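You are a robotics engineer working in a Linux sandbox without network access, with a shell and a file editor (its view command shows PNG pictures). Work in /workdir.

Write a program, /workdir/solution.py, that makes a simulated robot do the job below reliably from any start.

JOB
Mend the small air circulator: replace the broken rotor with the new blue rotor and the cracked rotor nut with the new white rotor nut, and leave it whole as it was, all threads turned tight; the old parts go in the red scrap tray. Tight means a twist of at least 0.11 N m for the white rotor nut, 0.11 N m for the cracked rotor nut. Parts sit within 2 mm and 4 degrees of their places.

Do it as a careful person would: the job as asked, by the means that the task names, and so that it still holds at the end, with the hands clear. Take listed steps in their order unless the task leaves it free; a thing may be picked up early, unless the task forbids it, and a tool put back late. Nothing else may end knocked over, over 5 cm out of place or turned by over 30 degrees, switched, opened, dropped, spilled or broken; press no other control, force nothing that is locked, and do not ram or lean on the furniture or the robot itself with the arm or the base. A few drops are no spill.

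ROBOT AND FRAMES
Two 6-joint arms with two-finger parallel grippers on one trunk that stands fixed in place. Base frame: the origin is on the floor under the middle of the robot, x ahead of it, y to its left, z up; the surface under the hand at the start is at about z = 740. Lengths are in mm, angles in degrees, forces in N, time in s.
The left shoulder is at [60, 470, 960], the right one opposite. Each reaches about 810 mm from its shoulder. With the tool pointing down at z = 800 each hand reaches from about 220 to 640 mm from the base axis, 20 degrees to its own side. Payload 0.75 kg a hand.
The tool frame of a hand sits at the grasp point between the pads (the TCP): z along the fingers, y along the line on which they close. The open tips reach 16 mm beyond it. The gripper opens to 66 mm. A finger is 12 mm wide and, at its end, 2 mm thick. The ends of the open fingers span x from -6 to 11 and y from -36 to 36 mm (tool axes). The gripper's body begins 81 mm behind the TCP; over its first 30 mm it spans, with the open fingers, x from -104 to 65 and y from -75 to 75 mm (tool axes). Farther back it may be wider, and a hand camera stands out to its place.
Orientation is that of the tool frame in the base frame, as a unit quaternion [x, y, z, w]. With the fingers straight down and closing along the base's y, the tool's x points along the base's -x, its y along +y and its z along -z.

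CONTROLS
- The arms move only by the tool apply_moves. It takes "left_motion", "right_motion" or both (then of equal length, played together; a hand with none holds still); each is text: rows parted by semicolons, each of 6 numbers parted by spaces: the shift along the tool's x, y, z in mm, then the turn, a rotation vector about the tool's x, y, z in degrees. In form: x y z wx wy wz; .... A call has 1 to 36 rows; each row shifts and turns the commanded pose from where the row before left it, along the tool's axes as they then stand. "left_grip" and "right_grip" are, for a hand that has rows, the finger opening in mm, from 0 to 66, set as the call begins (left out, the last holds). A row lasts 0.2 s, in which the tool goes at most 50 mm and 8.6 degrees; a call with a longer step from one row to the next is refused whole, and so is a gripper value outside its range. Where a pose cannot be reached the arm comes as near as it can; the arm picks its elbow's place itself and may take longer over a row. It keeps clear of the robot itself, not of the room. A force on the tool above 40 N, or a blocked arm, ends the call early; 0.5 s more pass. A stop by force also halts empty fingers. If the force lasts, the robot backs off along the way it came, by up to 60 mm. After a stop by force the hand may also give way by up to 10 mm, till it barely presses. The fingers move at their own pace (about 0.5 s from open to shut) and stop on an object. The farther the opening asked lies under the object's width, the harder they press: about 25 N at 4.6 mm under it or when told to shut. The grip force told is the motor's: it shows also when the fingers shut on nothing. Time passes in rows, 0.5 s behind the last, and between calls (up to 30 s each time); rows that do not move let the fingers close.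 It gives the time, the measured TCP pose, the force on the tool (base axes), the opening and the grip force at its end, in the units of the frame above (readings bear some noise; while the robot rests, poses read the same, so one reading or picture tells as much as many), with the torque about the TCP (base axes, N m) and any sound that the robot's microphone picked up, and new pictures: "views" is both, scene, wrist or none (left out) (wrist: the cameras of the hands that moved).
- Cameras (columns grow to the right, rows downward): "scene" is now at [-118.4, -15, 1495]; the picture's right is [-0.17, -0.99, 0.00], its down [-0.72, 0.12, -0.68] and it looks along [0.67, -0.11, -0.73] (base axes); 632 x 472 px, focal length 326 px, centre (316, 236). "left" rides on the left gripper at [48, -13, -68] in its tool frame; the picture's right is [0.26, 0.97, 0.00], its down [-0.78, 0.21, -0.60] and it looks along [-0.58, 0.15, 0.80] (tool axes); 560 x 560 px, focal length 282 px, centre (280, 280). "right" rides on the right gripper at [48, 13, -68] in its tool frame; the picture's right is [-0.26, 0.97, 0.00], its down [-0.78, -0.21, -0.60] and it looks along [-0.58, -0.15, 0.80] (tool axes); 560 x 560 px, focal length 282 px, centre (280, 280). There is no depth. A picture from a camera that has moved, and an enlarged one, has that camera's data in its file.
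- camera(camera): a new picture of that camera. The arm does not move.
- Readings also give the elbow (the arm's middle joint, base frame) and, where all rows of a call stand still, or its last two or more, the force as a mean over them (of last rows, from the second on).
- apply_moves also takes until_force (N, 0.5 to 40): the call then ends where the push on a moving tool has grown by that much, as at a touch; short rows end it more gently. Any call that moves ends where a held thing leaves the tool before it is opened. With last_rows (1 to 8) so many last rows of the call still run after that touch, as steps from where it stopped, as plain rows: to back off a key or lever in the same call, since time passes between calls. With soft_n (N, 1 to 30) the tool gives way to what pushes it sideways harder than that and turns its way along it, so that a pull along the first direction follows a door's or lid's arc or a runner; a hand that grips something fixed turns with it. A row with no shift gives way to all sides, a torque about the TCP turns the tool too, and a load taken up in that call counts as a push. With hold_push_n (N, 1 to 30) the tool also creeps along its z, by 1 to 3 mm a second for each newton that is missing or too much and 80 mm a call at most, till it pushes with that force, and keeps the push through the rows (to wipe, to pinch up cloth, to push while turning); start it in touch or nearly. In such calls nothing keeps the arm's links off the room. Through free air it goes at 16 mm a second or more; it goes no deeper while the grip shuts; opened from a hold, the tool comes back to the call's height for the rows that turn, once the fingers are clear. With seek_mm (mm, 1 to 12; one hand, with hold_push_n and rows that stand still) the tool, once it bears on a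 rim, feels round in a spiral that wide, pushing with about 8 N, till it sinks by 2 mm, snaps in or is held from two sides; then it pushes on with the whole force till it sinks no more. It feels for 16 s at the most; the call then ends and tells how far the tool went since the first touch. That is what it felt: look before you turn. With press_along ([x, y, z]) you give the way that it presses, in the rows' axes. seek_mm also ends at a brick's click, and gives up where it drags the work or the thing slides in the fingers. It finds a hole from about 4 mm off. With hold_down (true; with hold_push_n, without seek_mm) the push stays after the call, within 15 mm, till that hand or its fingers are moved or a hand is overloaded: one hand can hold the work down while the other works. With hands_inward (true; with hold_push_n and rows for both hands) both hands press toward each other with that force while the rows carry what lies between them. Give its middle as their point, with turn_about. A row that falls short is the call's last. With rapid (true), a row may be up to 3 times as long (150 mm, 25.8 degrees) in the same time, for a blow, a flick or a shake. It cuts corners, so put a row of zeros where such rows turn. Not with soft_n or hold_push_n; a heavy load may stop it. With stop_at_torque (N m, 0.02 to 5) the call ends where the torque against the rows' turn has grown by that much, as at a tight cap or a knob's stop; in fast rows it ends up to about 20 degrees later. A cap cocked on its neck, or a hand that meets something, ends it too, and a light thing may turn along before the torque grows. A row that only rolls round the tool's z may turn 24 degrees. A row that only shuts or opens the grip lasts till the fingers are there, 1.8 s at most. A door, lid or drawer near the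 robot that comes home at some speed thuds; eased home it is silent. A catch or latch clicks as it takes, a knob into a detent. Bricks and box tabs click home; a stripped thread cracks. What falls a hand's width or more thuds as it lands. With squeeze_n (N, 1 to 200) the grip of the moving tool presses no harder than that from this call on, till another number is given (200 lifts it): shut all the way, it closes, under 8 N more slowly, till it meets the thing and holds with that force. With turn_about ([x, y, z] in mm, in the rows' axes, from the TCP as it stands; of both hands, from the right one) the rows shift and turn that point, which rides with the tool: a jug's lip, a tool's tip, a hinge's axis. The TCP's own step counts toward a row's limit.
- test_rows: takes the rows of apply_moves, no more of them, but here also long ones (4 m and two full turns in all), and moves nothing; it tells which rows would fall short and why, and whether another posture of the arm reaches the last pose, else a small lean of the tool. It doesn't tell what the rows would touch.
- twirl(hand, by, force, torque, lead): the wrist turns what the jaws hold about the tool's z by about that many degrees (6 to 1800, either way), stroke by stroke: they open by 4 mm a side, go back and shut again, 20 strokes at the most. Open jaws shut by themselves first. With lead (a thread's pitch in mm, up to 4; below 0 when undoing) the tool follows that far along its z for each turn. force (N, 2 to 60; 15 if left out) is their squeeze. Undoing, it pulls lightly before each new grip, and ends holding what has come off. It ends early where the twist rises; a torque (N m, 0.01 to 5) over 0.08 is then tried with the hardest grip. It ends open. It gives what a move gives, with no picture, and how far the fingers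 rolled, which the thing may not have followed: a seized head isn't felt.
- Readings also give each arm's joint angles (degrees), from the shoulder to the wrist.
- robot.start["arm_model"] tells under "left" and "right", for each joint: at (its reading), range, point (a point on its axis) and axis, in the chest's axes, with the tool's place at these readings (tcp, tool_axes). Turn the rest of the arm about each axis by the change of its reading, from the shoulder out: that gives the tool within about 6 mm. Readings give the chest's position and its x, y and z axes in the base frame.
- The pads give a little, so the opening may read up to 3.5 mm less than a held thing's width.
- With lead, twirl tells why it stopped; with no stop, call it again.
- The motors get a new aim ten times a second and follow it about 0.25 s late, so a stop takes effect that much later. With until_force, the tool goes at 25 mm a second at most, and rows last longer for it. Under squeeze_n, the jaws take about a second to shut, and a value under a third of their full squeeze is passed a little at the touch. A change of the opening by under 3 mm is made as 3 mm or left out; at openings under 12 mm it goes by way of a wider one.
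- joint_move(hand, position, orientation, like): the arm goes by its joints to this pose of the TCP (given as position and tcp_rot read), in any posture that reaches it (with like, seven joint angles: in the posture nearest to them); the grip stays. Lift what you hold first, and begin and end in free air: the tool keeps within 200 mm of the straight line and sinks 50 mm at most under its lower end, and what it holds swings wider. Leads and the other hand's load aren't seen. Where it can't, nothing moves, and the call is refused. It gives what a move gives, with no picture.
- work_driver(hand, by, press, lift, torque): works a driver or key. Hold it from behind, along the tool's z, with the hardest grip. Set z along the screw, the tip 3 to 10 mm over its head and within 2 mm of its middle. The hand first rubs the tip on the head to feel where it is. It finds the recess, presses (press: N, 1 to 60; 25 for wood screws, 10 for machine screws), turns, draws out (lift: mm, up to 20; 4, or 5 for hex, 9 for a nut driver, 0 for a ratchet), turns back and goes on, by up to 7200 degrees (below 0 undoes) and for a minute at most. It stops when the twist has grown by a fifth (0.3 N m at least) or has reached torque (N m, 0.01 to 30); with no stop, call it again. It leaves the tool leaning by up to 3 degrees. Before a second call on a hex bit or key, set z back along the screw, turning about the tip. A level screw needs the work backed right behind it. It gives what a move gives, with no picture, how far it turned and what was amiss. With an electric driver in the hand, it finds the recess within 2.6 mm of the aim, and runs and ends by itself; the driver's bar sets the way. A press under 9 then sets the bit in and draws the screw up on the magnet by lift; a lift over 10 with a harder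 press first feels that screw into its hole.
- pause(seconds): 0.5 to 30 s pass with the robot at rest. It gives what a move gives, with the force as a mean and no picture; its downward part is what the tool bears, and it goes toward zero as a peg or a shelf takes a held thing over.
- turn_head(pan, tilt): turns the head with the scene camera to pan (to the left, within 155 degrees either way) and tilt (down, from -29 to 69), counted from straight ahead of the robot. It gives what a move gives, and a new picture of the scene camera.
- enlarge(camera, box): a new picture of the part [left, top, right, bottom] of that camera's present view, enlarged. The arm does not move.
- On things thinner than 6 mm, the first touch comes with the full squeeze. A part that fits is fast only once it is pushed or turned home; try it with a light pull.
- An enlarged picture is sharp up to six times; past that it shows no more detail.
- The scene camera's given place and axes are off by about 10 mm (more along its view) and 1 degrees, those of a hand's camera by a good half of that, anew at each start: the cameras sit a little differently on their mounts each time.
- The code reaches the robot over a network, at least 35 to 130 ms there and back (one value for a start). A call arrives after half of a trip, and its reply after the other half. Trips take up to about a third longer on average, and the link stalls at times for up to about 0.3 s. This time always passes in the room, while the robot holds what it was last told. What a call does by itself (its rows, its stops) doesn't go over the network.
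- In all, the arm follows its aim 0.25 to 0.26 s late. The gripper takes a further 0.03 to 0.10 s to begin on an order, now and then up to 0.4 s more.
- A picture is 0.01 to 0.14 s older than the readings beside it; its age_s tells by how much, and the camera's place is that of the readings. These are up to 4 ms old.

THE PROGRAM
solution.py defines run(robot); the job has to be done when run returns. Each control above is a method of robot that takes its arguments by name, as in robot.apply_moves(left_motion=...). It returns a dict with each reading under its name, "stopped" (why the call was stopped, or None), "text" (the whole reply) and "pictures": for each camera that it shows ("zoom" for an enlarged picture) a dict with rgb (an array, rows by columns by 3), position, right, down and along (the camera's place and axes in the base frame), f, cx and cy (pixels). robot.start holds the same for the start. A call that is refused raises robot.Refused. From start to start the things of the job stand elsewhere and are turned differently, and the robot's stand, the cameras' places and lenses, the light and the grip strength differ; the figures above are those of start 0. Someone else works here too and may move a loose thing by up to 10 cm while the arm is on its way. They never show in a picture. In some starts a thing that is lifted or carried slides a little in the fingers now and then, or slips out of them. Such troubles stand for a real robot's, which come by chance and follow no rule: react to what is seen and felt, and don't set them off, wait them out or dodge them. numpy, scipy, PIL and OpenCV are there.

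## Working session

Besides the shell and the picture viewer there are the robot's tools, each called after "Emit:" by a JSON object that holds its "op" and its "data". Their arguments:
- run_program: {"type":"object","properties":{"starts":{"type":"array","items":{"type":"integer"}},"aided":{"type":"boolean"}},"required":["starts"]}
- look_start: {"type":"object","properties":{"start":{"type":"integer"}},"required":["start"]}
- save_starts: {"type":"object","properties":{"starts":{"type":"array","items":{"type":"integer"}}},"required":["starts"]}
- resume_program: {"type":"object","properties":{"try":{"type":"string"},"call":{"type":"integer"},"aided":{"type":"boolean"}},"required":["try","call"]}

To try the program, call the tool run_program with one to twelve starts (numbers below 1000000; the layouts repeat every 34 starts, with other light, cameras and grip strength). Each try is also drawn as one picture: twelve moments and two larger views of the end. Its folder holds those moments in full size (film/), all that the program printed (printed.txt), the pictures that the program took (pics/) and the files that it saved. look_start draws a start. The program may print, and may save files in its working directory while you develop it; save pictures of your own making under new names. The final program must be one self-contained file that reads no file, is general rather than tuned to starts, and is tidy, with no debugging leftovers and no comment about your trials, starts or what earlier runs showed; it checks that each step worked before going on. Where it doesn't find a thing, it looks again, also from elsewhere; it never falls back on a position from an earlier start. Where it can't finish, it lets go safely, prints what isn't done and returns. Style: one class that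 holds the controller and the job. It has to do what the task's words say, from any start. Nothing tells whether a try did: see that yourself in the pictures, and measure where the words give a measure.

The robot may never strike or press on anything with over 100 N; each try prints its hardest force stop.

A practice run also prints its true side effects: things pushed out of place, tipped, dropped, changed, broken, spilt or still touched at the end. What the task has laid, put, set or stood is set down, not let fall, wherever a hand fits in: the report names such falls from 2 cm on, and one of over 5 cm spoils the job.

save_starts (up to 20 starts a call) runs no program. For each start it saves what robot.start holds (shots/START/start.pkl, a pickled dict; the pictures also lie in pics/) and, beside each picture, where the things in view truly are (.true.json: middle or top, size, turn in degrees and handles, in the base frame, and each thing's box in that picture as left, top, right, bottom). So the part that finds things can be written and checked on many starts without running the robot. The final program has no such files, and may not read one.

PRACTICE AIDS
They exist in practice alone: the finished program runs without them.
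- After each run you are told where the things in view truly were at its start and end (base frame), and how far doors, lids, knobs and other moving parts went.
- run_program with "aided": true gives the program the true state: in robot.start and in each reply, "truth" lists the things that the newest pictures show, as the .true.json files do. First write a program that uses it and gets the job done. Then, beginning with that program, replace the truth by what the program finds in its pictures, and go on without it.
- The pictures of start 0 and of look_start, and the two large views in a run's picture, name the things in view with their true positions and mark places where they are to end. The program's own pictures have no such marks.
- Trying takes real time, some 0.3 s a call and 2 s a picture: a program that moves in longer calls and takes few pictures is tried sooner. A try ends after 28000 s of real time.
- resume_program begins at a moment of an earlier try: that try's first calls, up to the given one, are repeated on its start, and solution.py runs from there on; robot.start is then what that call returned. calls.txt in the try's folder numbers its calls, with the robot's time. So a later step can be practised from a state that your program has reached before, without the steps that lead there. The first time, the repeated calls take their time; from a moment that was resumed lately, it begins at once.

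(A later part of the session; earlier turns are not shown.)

View /workdir/pics/m.png

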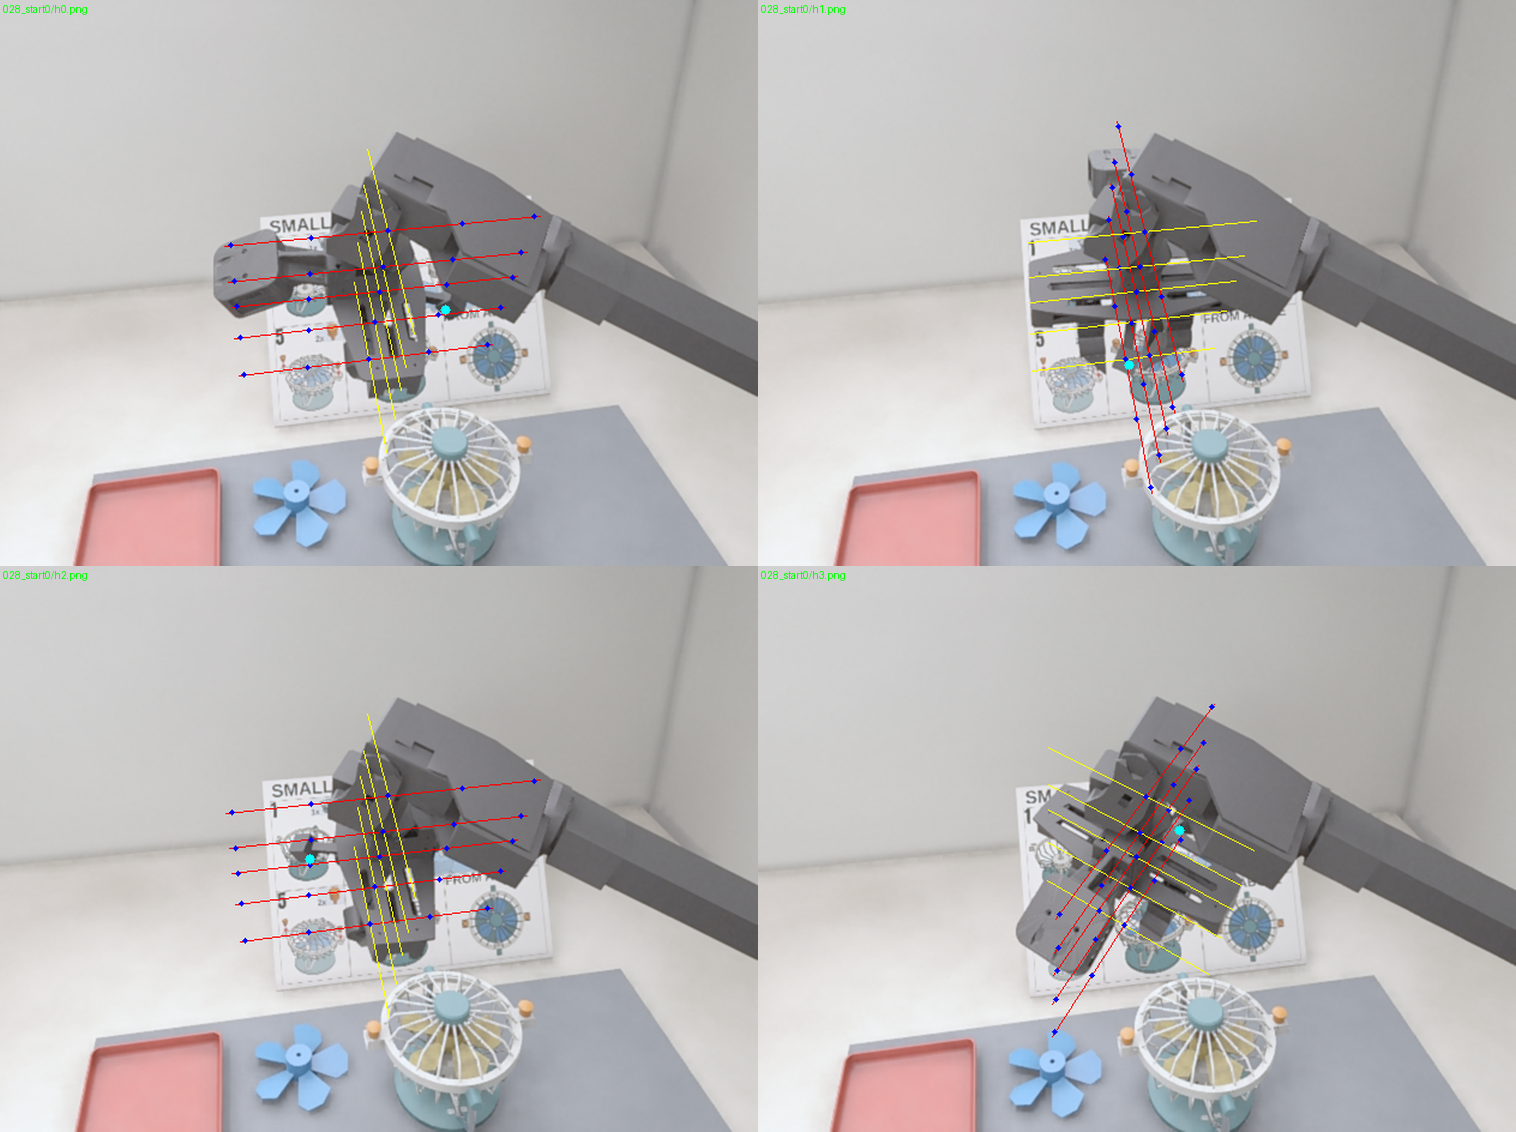

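```bash
cd /workdir; for r in 023 024 025; do echo "## $r"; sed -n '/^def main/,$p' runs/${r}_start0/solution.py; done; head -c 2500 runs/024_start0/out.txt; head -c 2500 runs/025_start0/out.txt
```

```text
## 023
def main(s):
    load(s,'020_start0/state');s.true0=np.array([470,-235,749]);a=s.right
    G=np.array([0,0,8.]);P=np.array([-1,-4.5,112.]);az=30
    s.travel(a,holding(P+25*UP,G,az-90,0),height=180,grip=38)
    s.move(a,holding(P,G,az-90,0));s.settle(a,G,P,.8,4);print(st(s,a,G),tr(s,'cracked rotor nut','broken rotor','small fan body'))
    for k in range(12):
        s.set_grip(a,0)
        if k==0:
            for h in range(-90,-30,6): sweep(s,a,P,G,az+h,az+h+6);print(h,'%.2f %.2f'%((a.command-a.q)[5],s.now['right_ft_torque'][2]),end='; ')
            sweep(s,a,P,G,az-30,az+90)
        else: sweep(s,a,P,G,az-90,az+90)
        print(st(s,a,G));z0=carry(s.tool(a),G)[2];c=a.command
        s.creep(a,G,carry(s.tool(a),G)+4*UP,force=2*UP);z1=carry(s.tool(a),G)[2]
        print(' pull %.1f %.1f'%(z1-z0,s.now['right_wrist_force'][2]),tr(s,'cracked rotor nut','broken rotor','small fan body'))
        if z1-z0>3.5: break
        s.play(a,s.spaced(a,[c]));s.set_grip(a,38);sweep(s,a,P,G,az+90,az-90);P=P+.7*UP
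    s.move(a,shifted(s.tool(a),25*UP),free=False);zoom(s,a,P,90,'b');print(tr(s,'cracked rotor nut','broken rotor','small fan body'));dump(s)
## 024
def main(s):
    load(s,'020_start0/state');s.true0=np.array([470,-235,749]);a=s.right
    G=np.array([0,0,8.]);P=np.array([-1,-4.5,113.]);az=30;H=140
    s.travel(a,holding(P+25*UP,G,az-H,0),height=180,grip=38)
    s.move(a,holding(P,G,az-H,0));s.settle(a,G,P,.8,4);print(st(s,a,G),yaws(s))
    for k in range(16):
        s.set_grip(a,0);p0=carry(s.tool(a),G)
        if k==0:
            print(yaws(s));w=wind(s,a,a.q,G,-8*UP)
            for h in range(0,90,6): sweep(s,a,P,G,az-H+h,az-H+h+6,wound=w);print(h+6,'%.2f %.2f Fz %.0f gap %.1f'%((a.command-a.q)[5],s.now['right_ft_torque'][2],s.now['right_wrist_force'][2],a.gap),yaws(s))
            sweep(s,a,P,G,az-H+90,az+H,rapid=True)
        else: sweep(s,a,P,G,az-H,az+H,rapid=True)
        p1=carry(s.tool(a),G);P[:2]=(p0+p1)[:2]/2;c=a.command
        if k>5: s.creep(a,G,p1+4*UP,force=2*UP)
        z1=carry(s.tool(a),G)[2]
        print(k,len(s.robot.log)-1,s.now['t'],p0,p1,'pull %.1f %.1f'%(z1-p1[2],s.now['right_wrist_force'][2]),tr(s,'cracked rotor nut','small fan body'))
        if z1-p1[2]>3.5: break
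        P=P+2*H/360*UP;s.set_grip(a,38);sweep(s,a,P,G,az+H,az-H,rapid=True)
    s.move(a,shifted(s.tool(a),25*UP),free=False);zoom(s,a,P,90,'b');print(tr(s,'cracked rotor nut','broken rotor','small fan body'));dump(s)
## 025
def main(s):
    load(s,'020_start0/state');s.true0=np.array([470,-235,749]);a=s.right
    G=np.array([0,0,8.]);P=np.array([-1,-4.5,114.]);az=30;H=135
    s.travel(a,holding(P+25*UP,G,az-H,0),height=180,grip=38)
    s.move(a,holding(P,G,az-H,0));s.settle(a,G,P,.8,4)
    for k in range(9):
        if k: s.set_grip(a,38);P=P+2*H/360*UP;tw(s,a,P,G,az+H,az-H)
        s.set_grip(a,0);T0=s.tool(a)
        if k==0:
            w=wind(s,a,a.q,G,-8*UP);s.play(a,s.spaced(a,[a.command+w]));tw(s,a,P,G,az-H,az-H+50,wound=w,step=5);tw(s,a,P,G,az-H+50,az+H)
        else: tw(s,a,P,G,az-H,az+H)
        T1=s.tool(a);P=midplanes(P,(T0,G),(T1,G))
        print(k,s.now['t'],carry(T0,G),carry(T1,G),P,tr(s,'cracked rotor nut','small fan body'))
    s.move(a,shifted(s.tool(a),8*UP),free=False);print(st(s,a,G))
    s.move(a,shifted(s.tool(a),20*UP),free=False);zoom(s,a,P+15*UP,90,'b');print(tr(s,'cracked rotor nut','broken rotor','small fan body'))
    S=np.array([-120,110,14.]);s.travel(a,holding(S+25*UP,G,60,0),height=170);zoom(s,a,S+20*UP,70,'c');s.move(a,holding(S,G,60,0),free=False);print(st(s,a,G));s.set_grip(a,40)
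    s.move(a,holding(S+40*UP,G,60,0),free=False);print(tr(s,'cracked rotor nut'))
    around(s,a,S*[1,1,0]+9*UP,'d',70,[(60,0,130),(0,20,130),(120,20,130)])
    F=P*[1,1,0]
    around(s,a,F+100*UP,'e',90,[(0,0,140),(40,35,130),(-50,30,130)])
    Q=F+97*UP;G=np.array([0,0,11.])
    s.travel(a,holding(Q+25*UP,G,az,0),height=180,grip=42);s.move(a,holding(Q,G,az,0));s.settle(a,G,Q,.8,4);s.set_grip(a,0);print(st(s,a,G));snap(s,a,'f');dump(s,'g')
    for z in (8,20,45): s.move(a,holding(Q+z*UP,G,az,0),free=False);print(st(s,a,G),tr(s,'broken rotor','small fan body'))
    snap(s,a,'g');dump(s)
5 pt [ -1.15  -4.52 112.79] lag [-0.22 -0.18  0.03 -0.09  0.09  0.02] F [-3.7 -1.7 -0.8] M [-0.01 -0.03  0.01] gap 38.0/0 [-94.0, -93.0, -94.0]
[-94.0, -93.0, -94.0]
6 -0.72 -0.27 Fz 4 gap 23.9 [-88.0, -93.0, -94.0]
12 -0.92 -0.24 Fz 14 gap 23.9 [-82.0, -93.0, -94.0]
18 -0.79 -0.20 Fz 15 gap 23.9 [-76.0, -93.0, -94.0]
24 -0.73 -0.15 Fz 15 gap 23.9 [-70.0, -93.0, -94.0]
30 -0.64 -0.12 Fz 15 gap 23.8 [-64.0, -93.0, -94.0]
36 -0.79 -0.10 Fz 15 gap 23.8 [-57.0, -93.0, -94.0]
42 -0.55 -0.12 Fz 15 gap 23.8 [-51.0, -93.0, -94.0]
48 -0.31 -0.08 Fz 11 gap 23.6 [-44.0, -93.0, -94.0]
54 -0.44 -0.11 Fz 11 gap 23.6 [-38.0, -93.0, -94.0]
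60 -0.56 -0.09 Fz 13 gap 23.6 [-32.0, -93.0, -94.0]
66 -0.50 -0.12 Fz 13 gap 23.5 [-25.0, -93.0, -94.0]
72 -0.75 -0.09 Fz 13 gap 23.5 [-19.0, -93.0, -94.0]
78 -0.69 -0.13 Fz 15 gap 23.5 [-13.0, -93.0, -94.0]
84 -0.83 -0.12 Fz 15 gap 23.5 [-7.0, -93.0, -94.0]
90 -0.64 -0.15 Fz 13 gap 23.5 [-1.0, -93.0, -94.0]
0 39 435.8 [ -1.15  -4.52 112.79] [ -1.16  -4.43 113.19] pull 0.0 6.7 [([-1.0, -4.0, 110.0], -170.0, 0)] | [([-1.0, -4.0, 55.0], -94.0, 0)]
1 44 445.8 [ -1.16  -3.92 112.09] [ -0.54  -4.4  112.8 ] pull 0.0 2.2 [([-1.0, -4.0, 111.0], 107.0, 0)] | [([-1.0, -4.0, 55.0], -94.0, 0)]
2 49 455.6 [ -1.16  -3.89 112.7 ] [ -0.15  -4.12 113.69] pull 0.0 2.1 [([-1.0, -4.0, 112.0], 23.0, 0)] | [([-1.0, -4.0, 55.0], -93.0, 0)]
3 54 464.8 [ -0.84  -3.2  114.2 ] [  0.06  -4.52 114.69] pull 0.0 2.6 [([-1.0, -4.0, 112.0], -58.0, 0)] | [([-1.0, -4.0, 55.0], -93.0, 0)]
4 59 473.8 [  0.17  -1.48 116.31] [  2.12  -5.21 116.8 ] pull 0.0 1.3 [([0.0, -5.0, 113.0], -139.0, 0)] | [([0.0, -5.0, 55.0], -93.0, 0)]
5 64 482.9 [  0.99  -1.38 119.71] [  3.21  -5.43 120.5 ] pull 0.0 8.0 [([0.0, -5.0, 114.0], 140.0, 0)] | [([0.0, -5.0, 55.0], -92.0, 0)]
6 70 493.6 [  1.38   0.71 116.32] [ 10.85  -8.52 118.63] pull -0.0 -7.6 [([7.0, -8.0, 116.0], 55.0, 2)] | [([8.0, -8.0, 56.0], -81.0, 1)]
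7 76 503.5 [ 10.67  -2.4  126.85] [ 15.21  -8.44 126.54] pull 2.2 -2.1 [([11.0, -8.0, 118.0], -29.0, 0)] | [([10.0, -8.0, 55.0], -80.0, 0)]
8 82 513.4 [ 13.71  -2.1  125.36] [ 18.28 -12.02 124.41] pull 1.3 -2.1 [([14.0, -11.0, 117.0], -172.0, 2)] | [([13.0, -11.0, 55.0], -75.0, 0)]
  STOP 87 apply_moves stopped in row 4 (right hand): the held thing left the tool; the commanded pose is now the measured one
9 88 521.9 [ 16.7   -4.02 126.75] [ 11.53   5.78 124.39] pull 2.0 -2.4 [([14.0, -11.0, 115.0], 56.0, 0)] | [([14.0, -11.0, 55.0], -75.0, 0)]
10 94 533.2 [ 16.02   4.4  127.78] [ 150 424.9 [ -1.15  -4.34 113.39] [ -1.06  -4.41 113.99] [ -1.14  -4.4  114.  ] [([-1.0, -5.0, 110.0], 177.0, 0)] | [([-1.0, -5.0, 55.0], -93.0, 0)]
1 433.9 [ -0.74  -3.7  114.  ] [ -0.24  -4.71 114.69] [ -0.98  -4.48 114.75] [([-1.0, -5.0, 111.0], 88.0, 0)] | [([-1.0, -4.0, 55.0], -93.0, 0)]
2 442.6 [ -0.95  -4.12 115.19] [ -0.55  -4.62 115.89] [ -1.03  -4.48 115.5 ] [([-1.0, -4.0, 112.0], -2.0, 0)] | [([-1.0, -4.0, 55.0], -93.0, 0)]
3 451.8 [ -0.86  -4.63 115.99] [ -0.76  -4.32 116.69] [ -0.82  -4.34 116.25] [([-1.0, -4.0, 112.0], -92.0, 0)] | [([-1.0, -4.0, 55.0], -93.0, 0)]
4 461.4 [ -0.65  -3.42 116.49] [ -0.14  -4.51 117.09] [ -0.87  -4.3  117.  ] [([-1.0, -4.0, 113.0], 178.0, 0)] | [([-1.0, -4.0, 55.0], -93.0, 0)]
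5 470.7 [ -0.36  -3.61 117.59] [  0.07  -4.51 118.19] [ -0.6   -4.33 117.75] [([0.0, -4.0, 114.0], 88.0, 0)] | [([0.0, -4.0, 55.0], -93.0, 0)]
6 479.3 [ -0.45  -3.93 118.19] [  0.05  -4.31 118.89] [ -0.53  -4.18 118.5 ] [([0.0, -4.0, 115.0], -1.0, 0)] | [([0.0, -4.0, 55.0], -93.0, 0)]
7 488.3 [ -0.03  -3.43 119.49] [  0.67  -4.12 119.99] [ -0.21  -3.93 119.25] [([0.0, -4.0, 115.0], -91.0, 0)] | [([0.0, -4.0, 55.0], -93.0, 0)]
8 497.1 [  0.15  -2.61 120.7 ] [  1.27  -4.21 121.1 ] [ -0.17  -3.82 120.  ] [([0.0, -4.0, 116.0], 178.0, 0)] | [([0.0, -4.0, 55.0], -93.0, 0)]
51 pt [  4.15  -2.6  129.71] lag [ 0.11 -0.67 -0.23  0.07  0.61  0.17] F [ 3.2  1.2 -2.9] M [ 0.01 -0.04  0.05] gap 24.2/25
[([4.0, -2.0, 142.0], 178.0, 1)] | [([-7.0, -7.0, 86.0], -93.0, 0)] | [([0.0, -4.0, 55.0], -93.0, 0)]
58 pt [-119.6   110.84   14.39] lag [-0.32  0.6   0.55  0.23  0.04 -0.41] F [ 0.  -0.7  3.4] M [-0.09  0.06 -0.09] gap 24.2/25
[([-119.0, 112.0, 9.0], 74.0, 0)]
84 pt [ 0.11 -3.74 96.82] lag [-0.19  0.17  0.03 -0.12  0.02 -0.1 ] F [-0.9 -1.6  0. ] M [0.05 0.   0.06] gap 30.8/25
dump g at call 85 t 570.9
86 pt [ -0.02  -3.4  102.51] lag [ 0.19 -0.79 -0.67 -0.03  0.55 -0.41] F [ 0.3 -1.1 -3. ] M [-0.01 -0.06 -0.09] gap 30.8/25 [([-8.0, -7.0, 92.0], -91.0, 0)] | [([0.0, -4.0, 55.0], -93.0, 0)]
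88 pt [  0.03  -3.61 114.7 ] lag [-0.22 -0.8  -0.6   0.01  0.41 -0.49] F [-0.2 -0.8 -2.7] M [ 0.03 -0.05 -0.01] gap 30.8/25 [([-8.0, -7.0, 104.0], -91.0, 0)] | [([0.0, -4.0, 55.0], -93.0, 0)]
90 pt [  0.5   -4.38 139.16] lag [ 0.08 -0.78 -0.74  0.06  0.59 -0.44] F [ 0.3 -0.8 -3.7] M [ 0.06 -0.02 -0.05] gap 30.8/25 [([-7.0, -8.0, 129.0], -91.0, 0)] | [([0.0, -4.0, 55.0], -93.0, 0)]
dump state at call 92 t 575.2
real time 205 cpu 2
```

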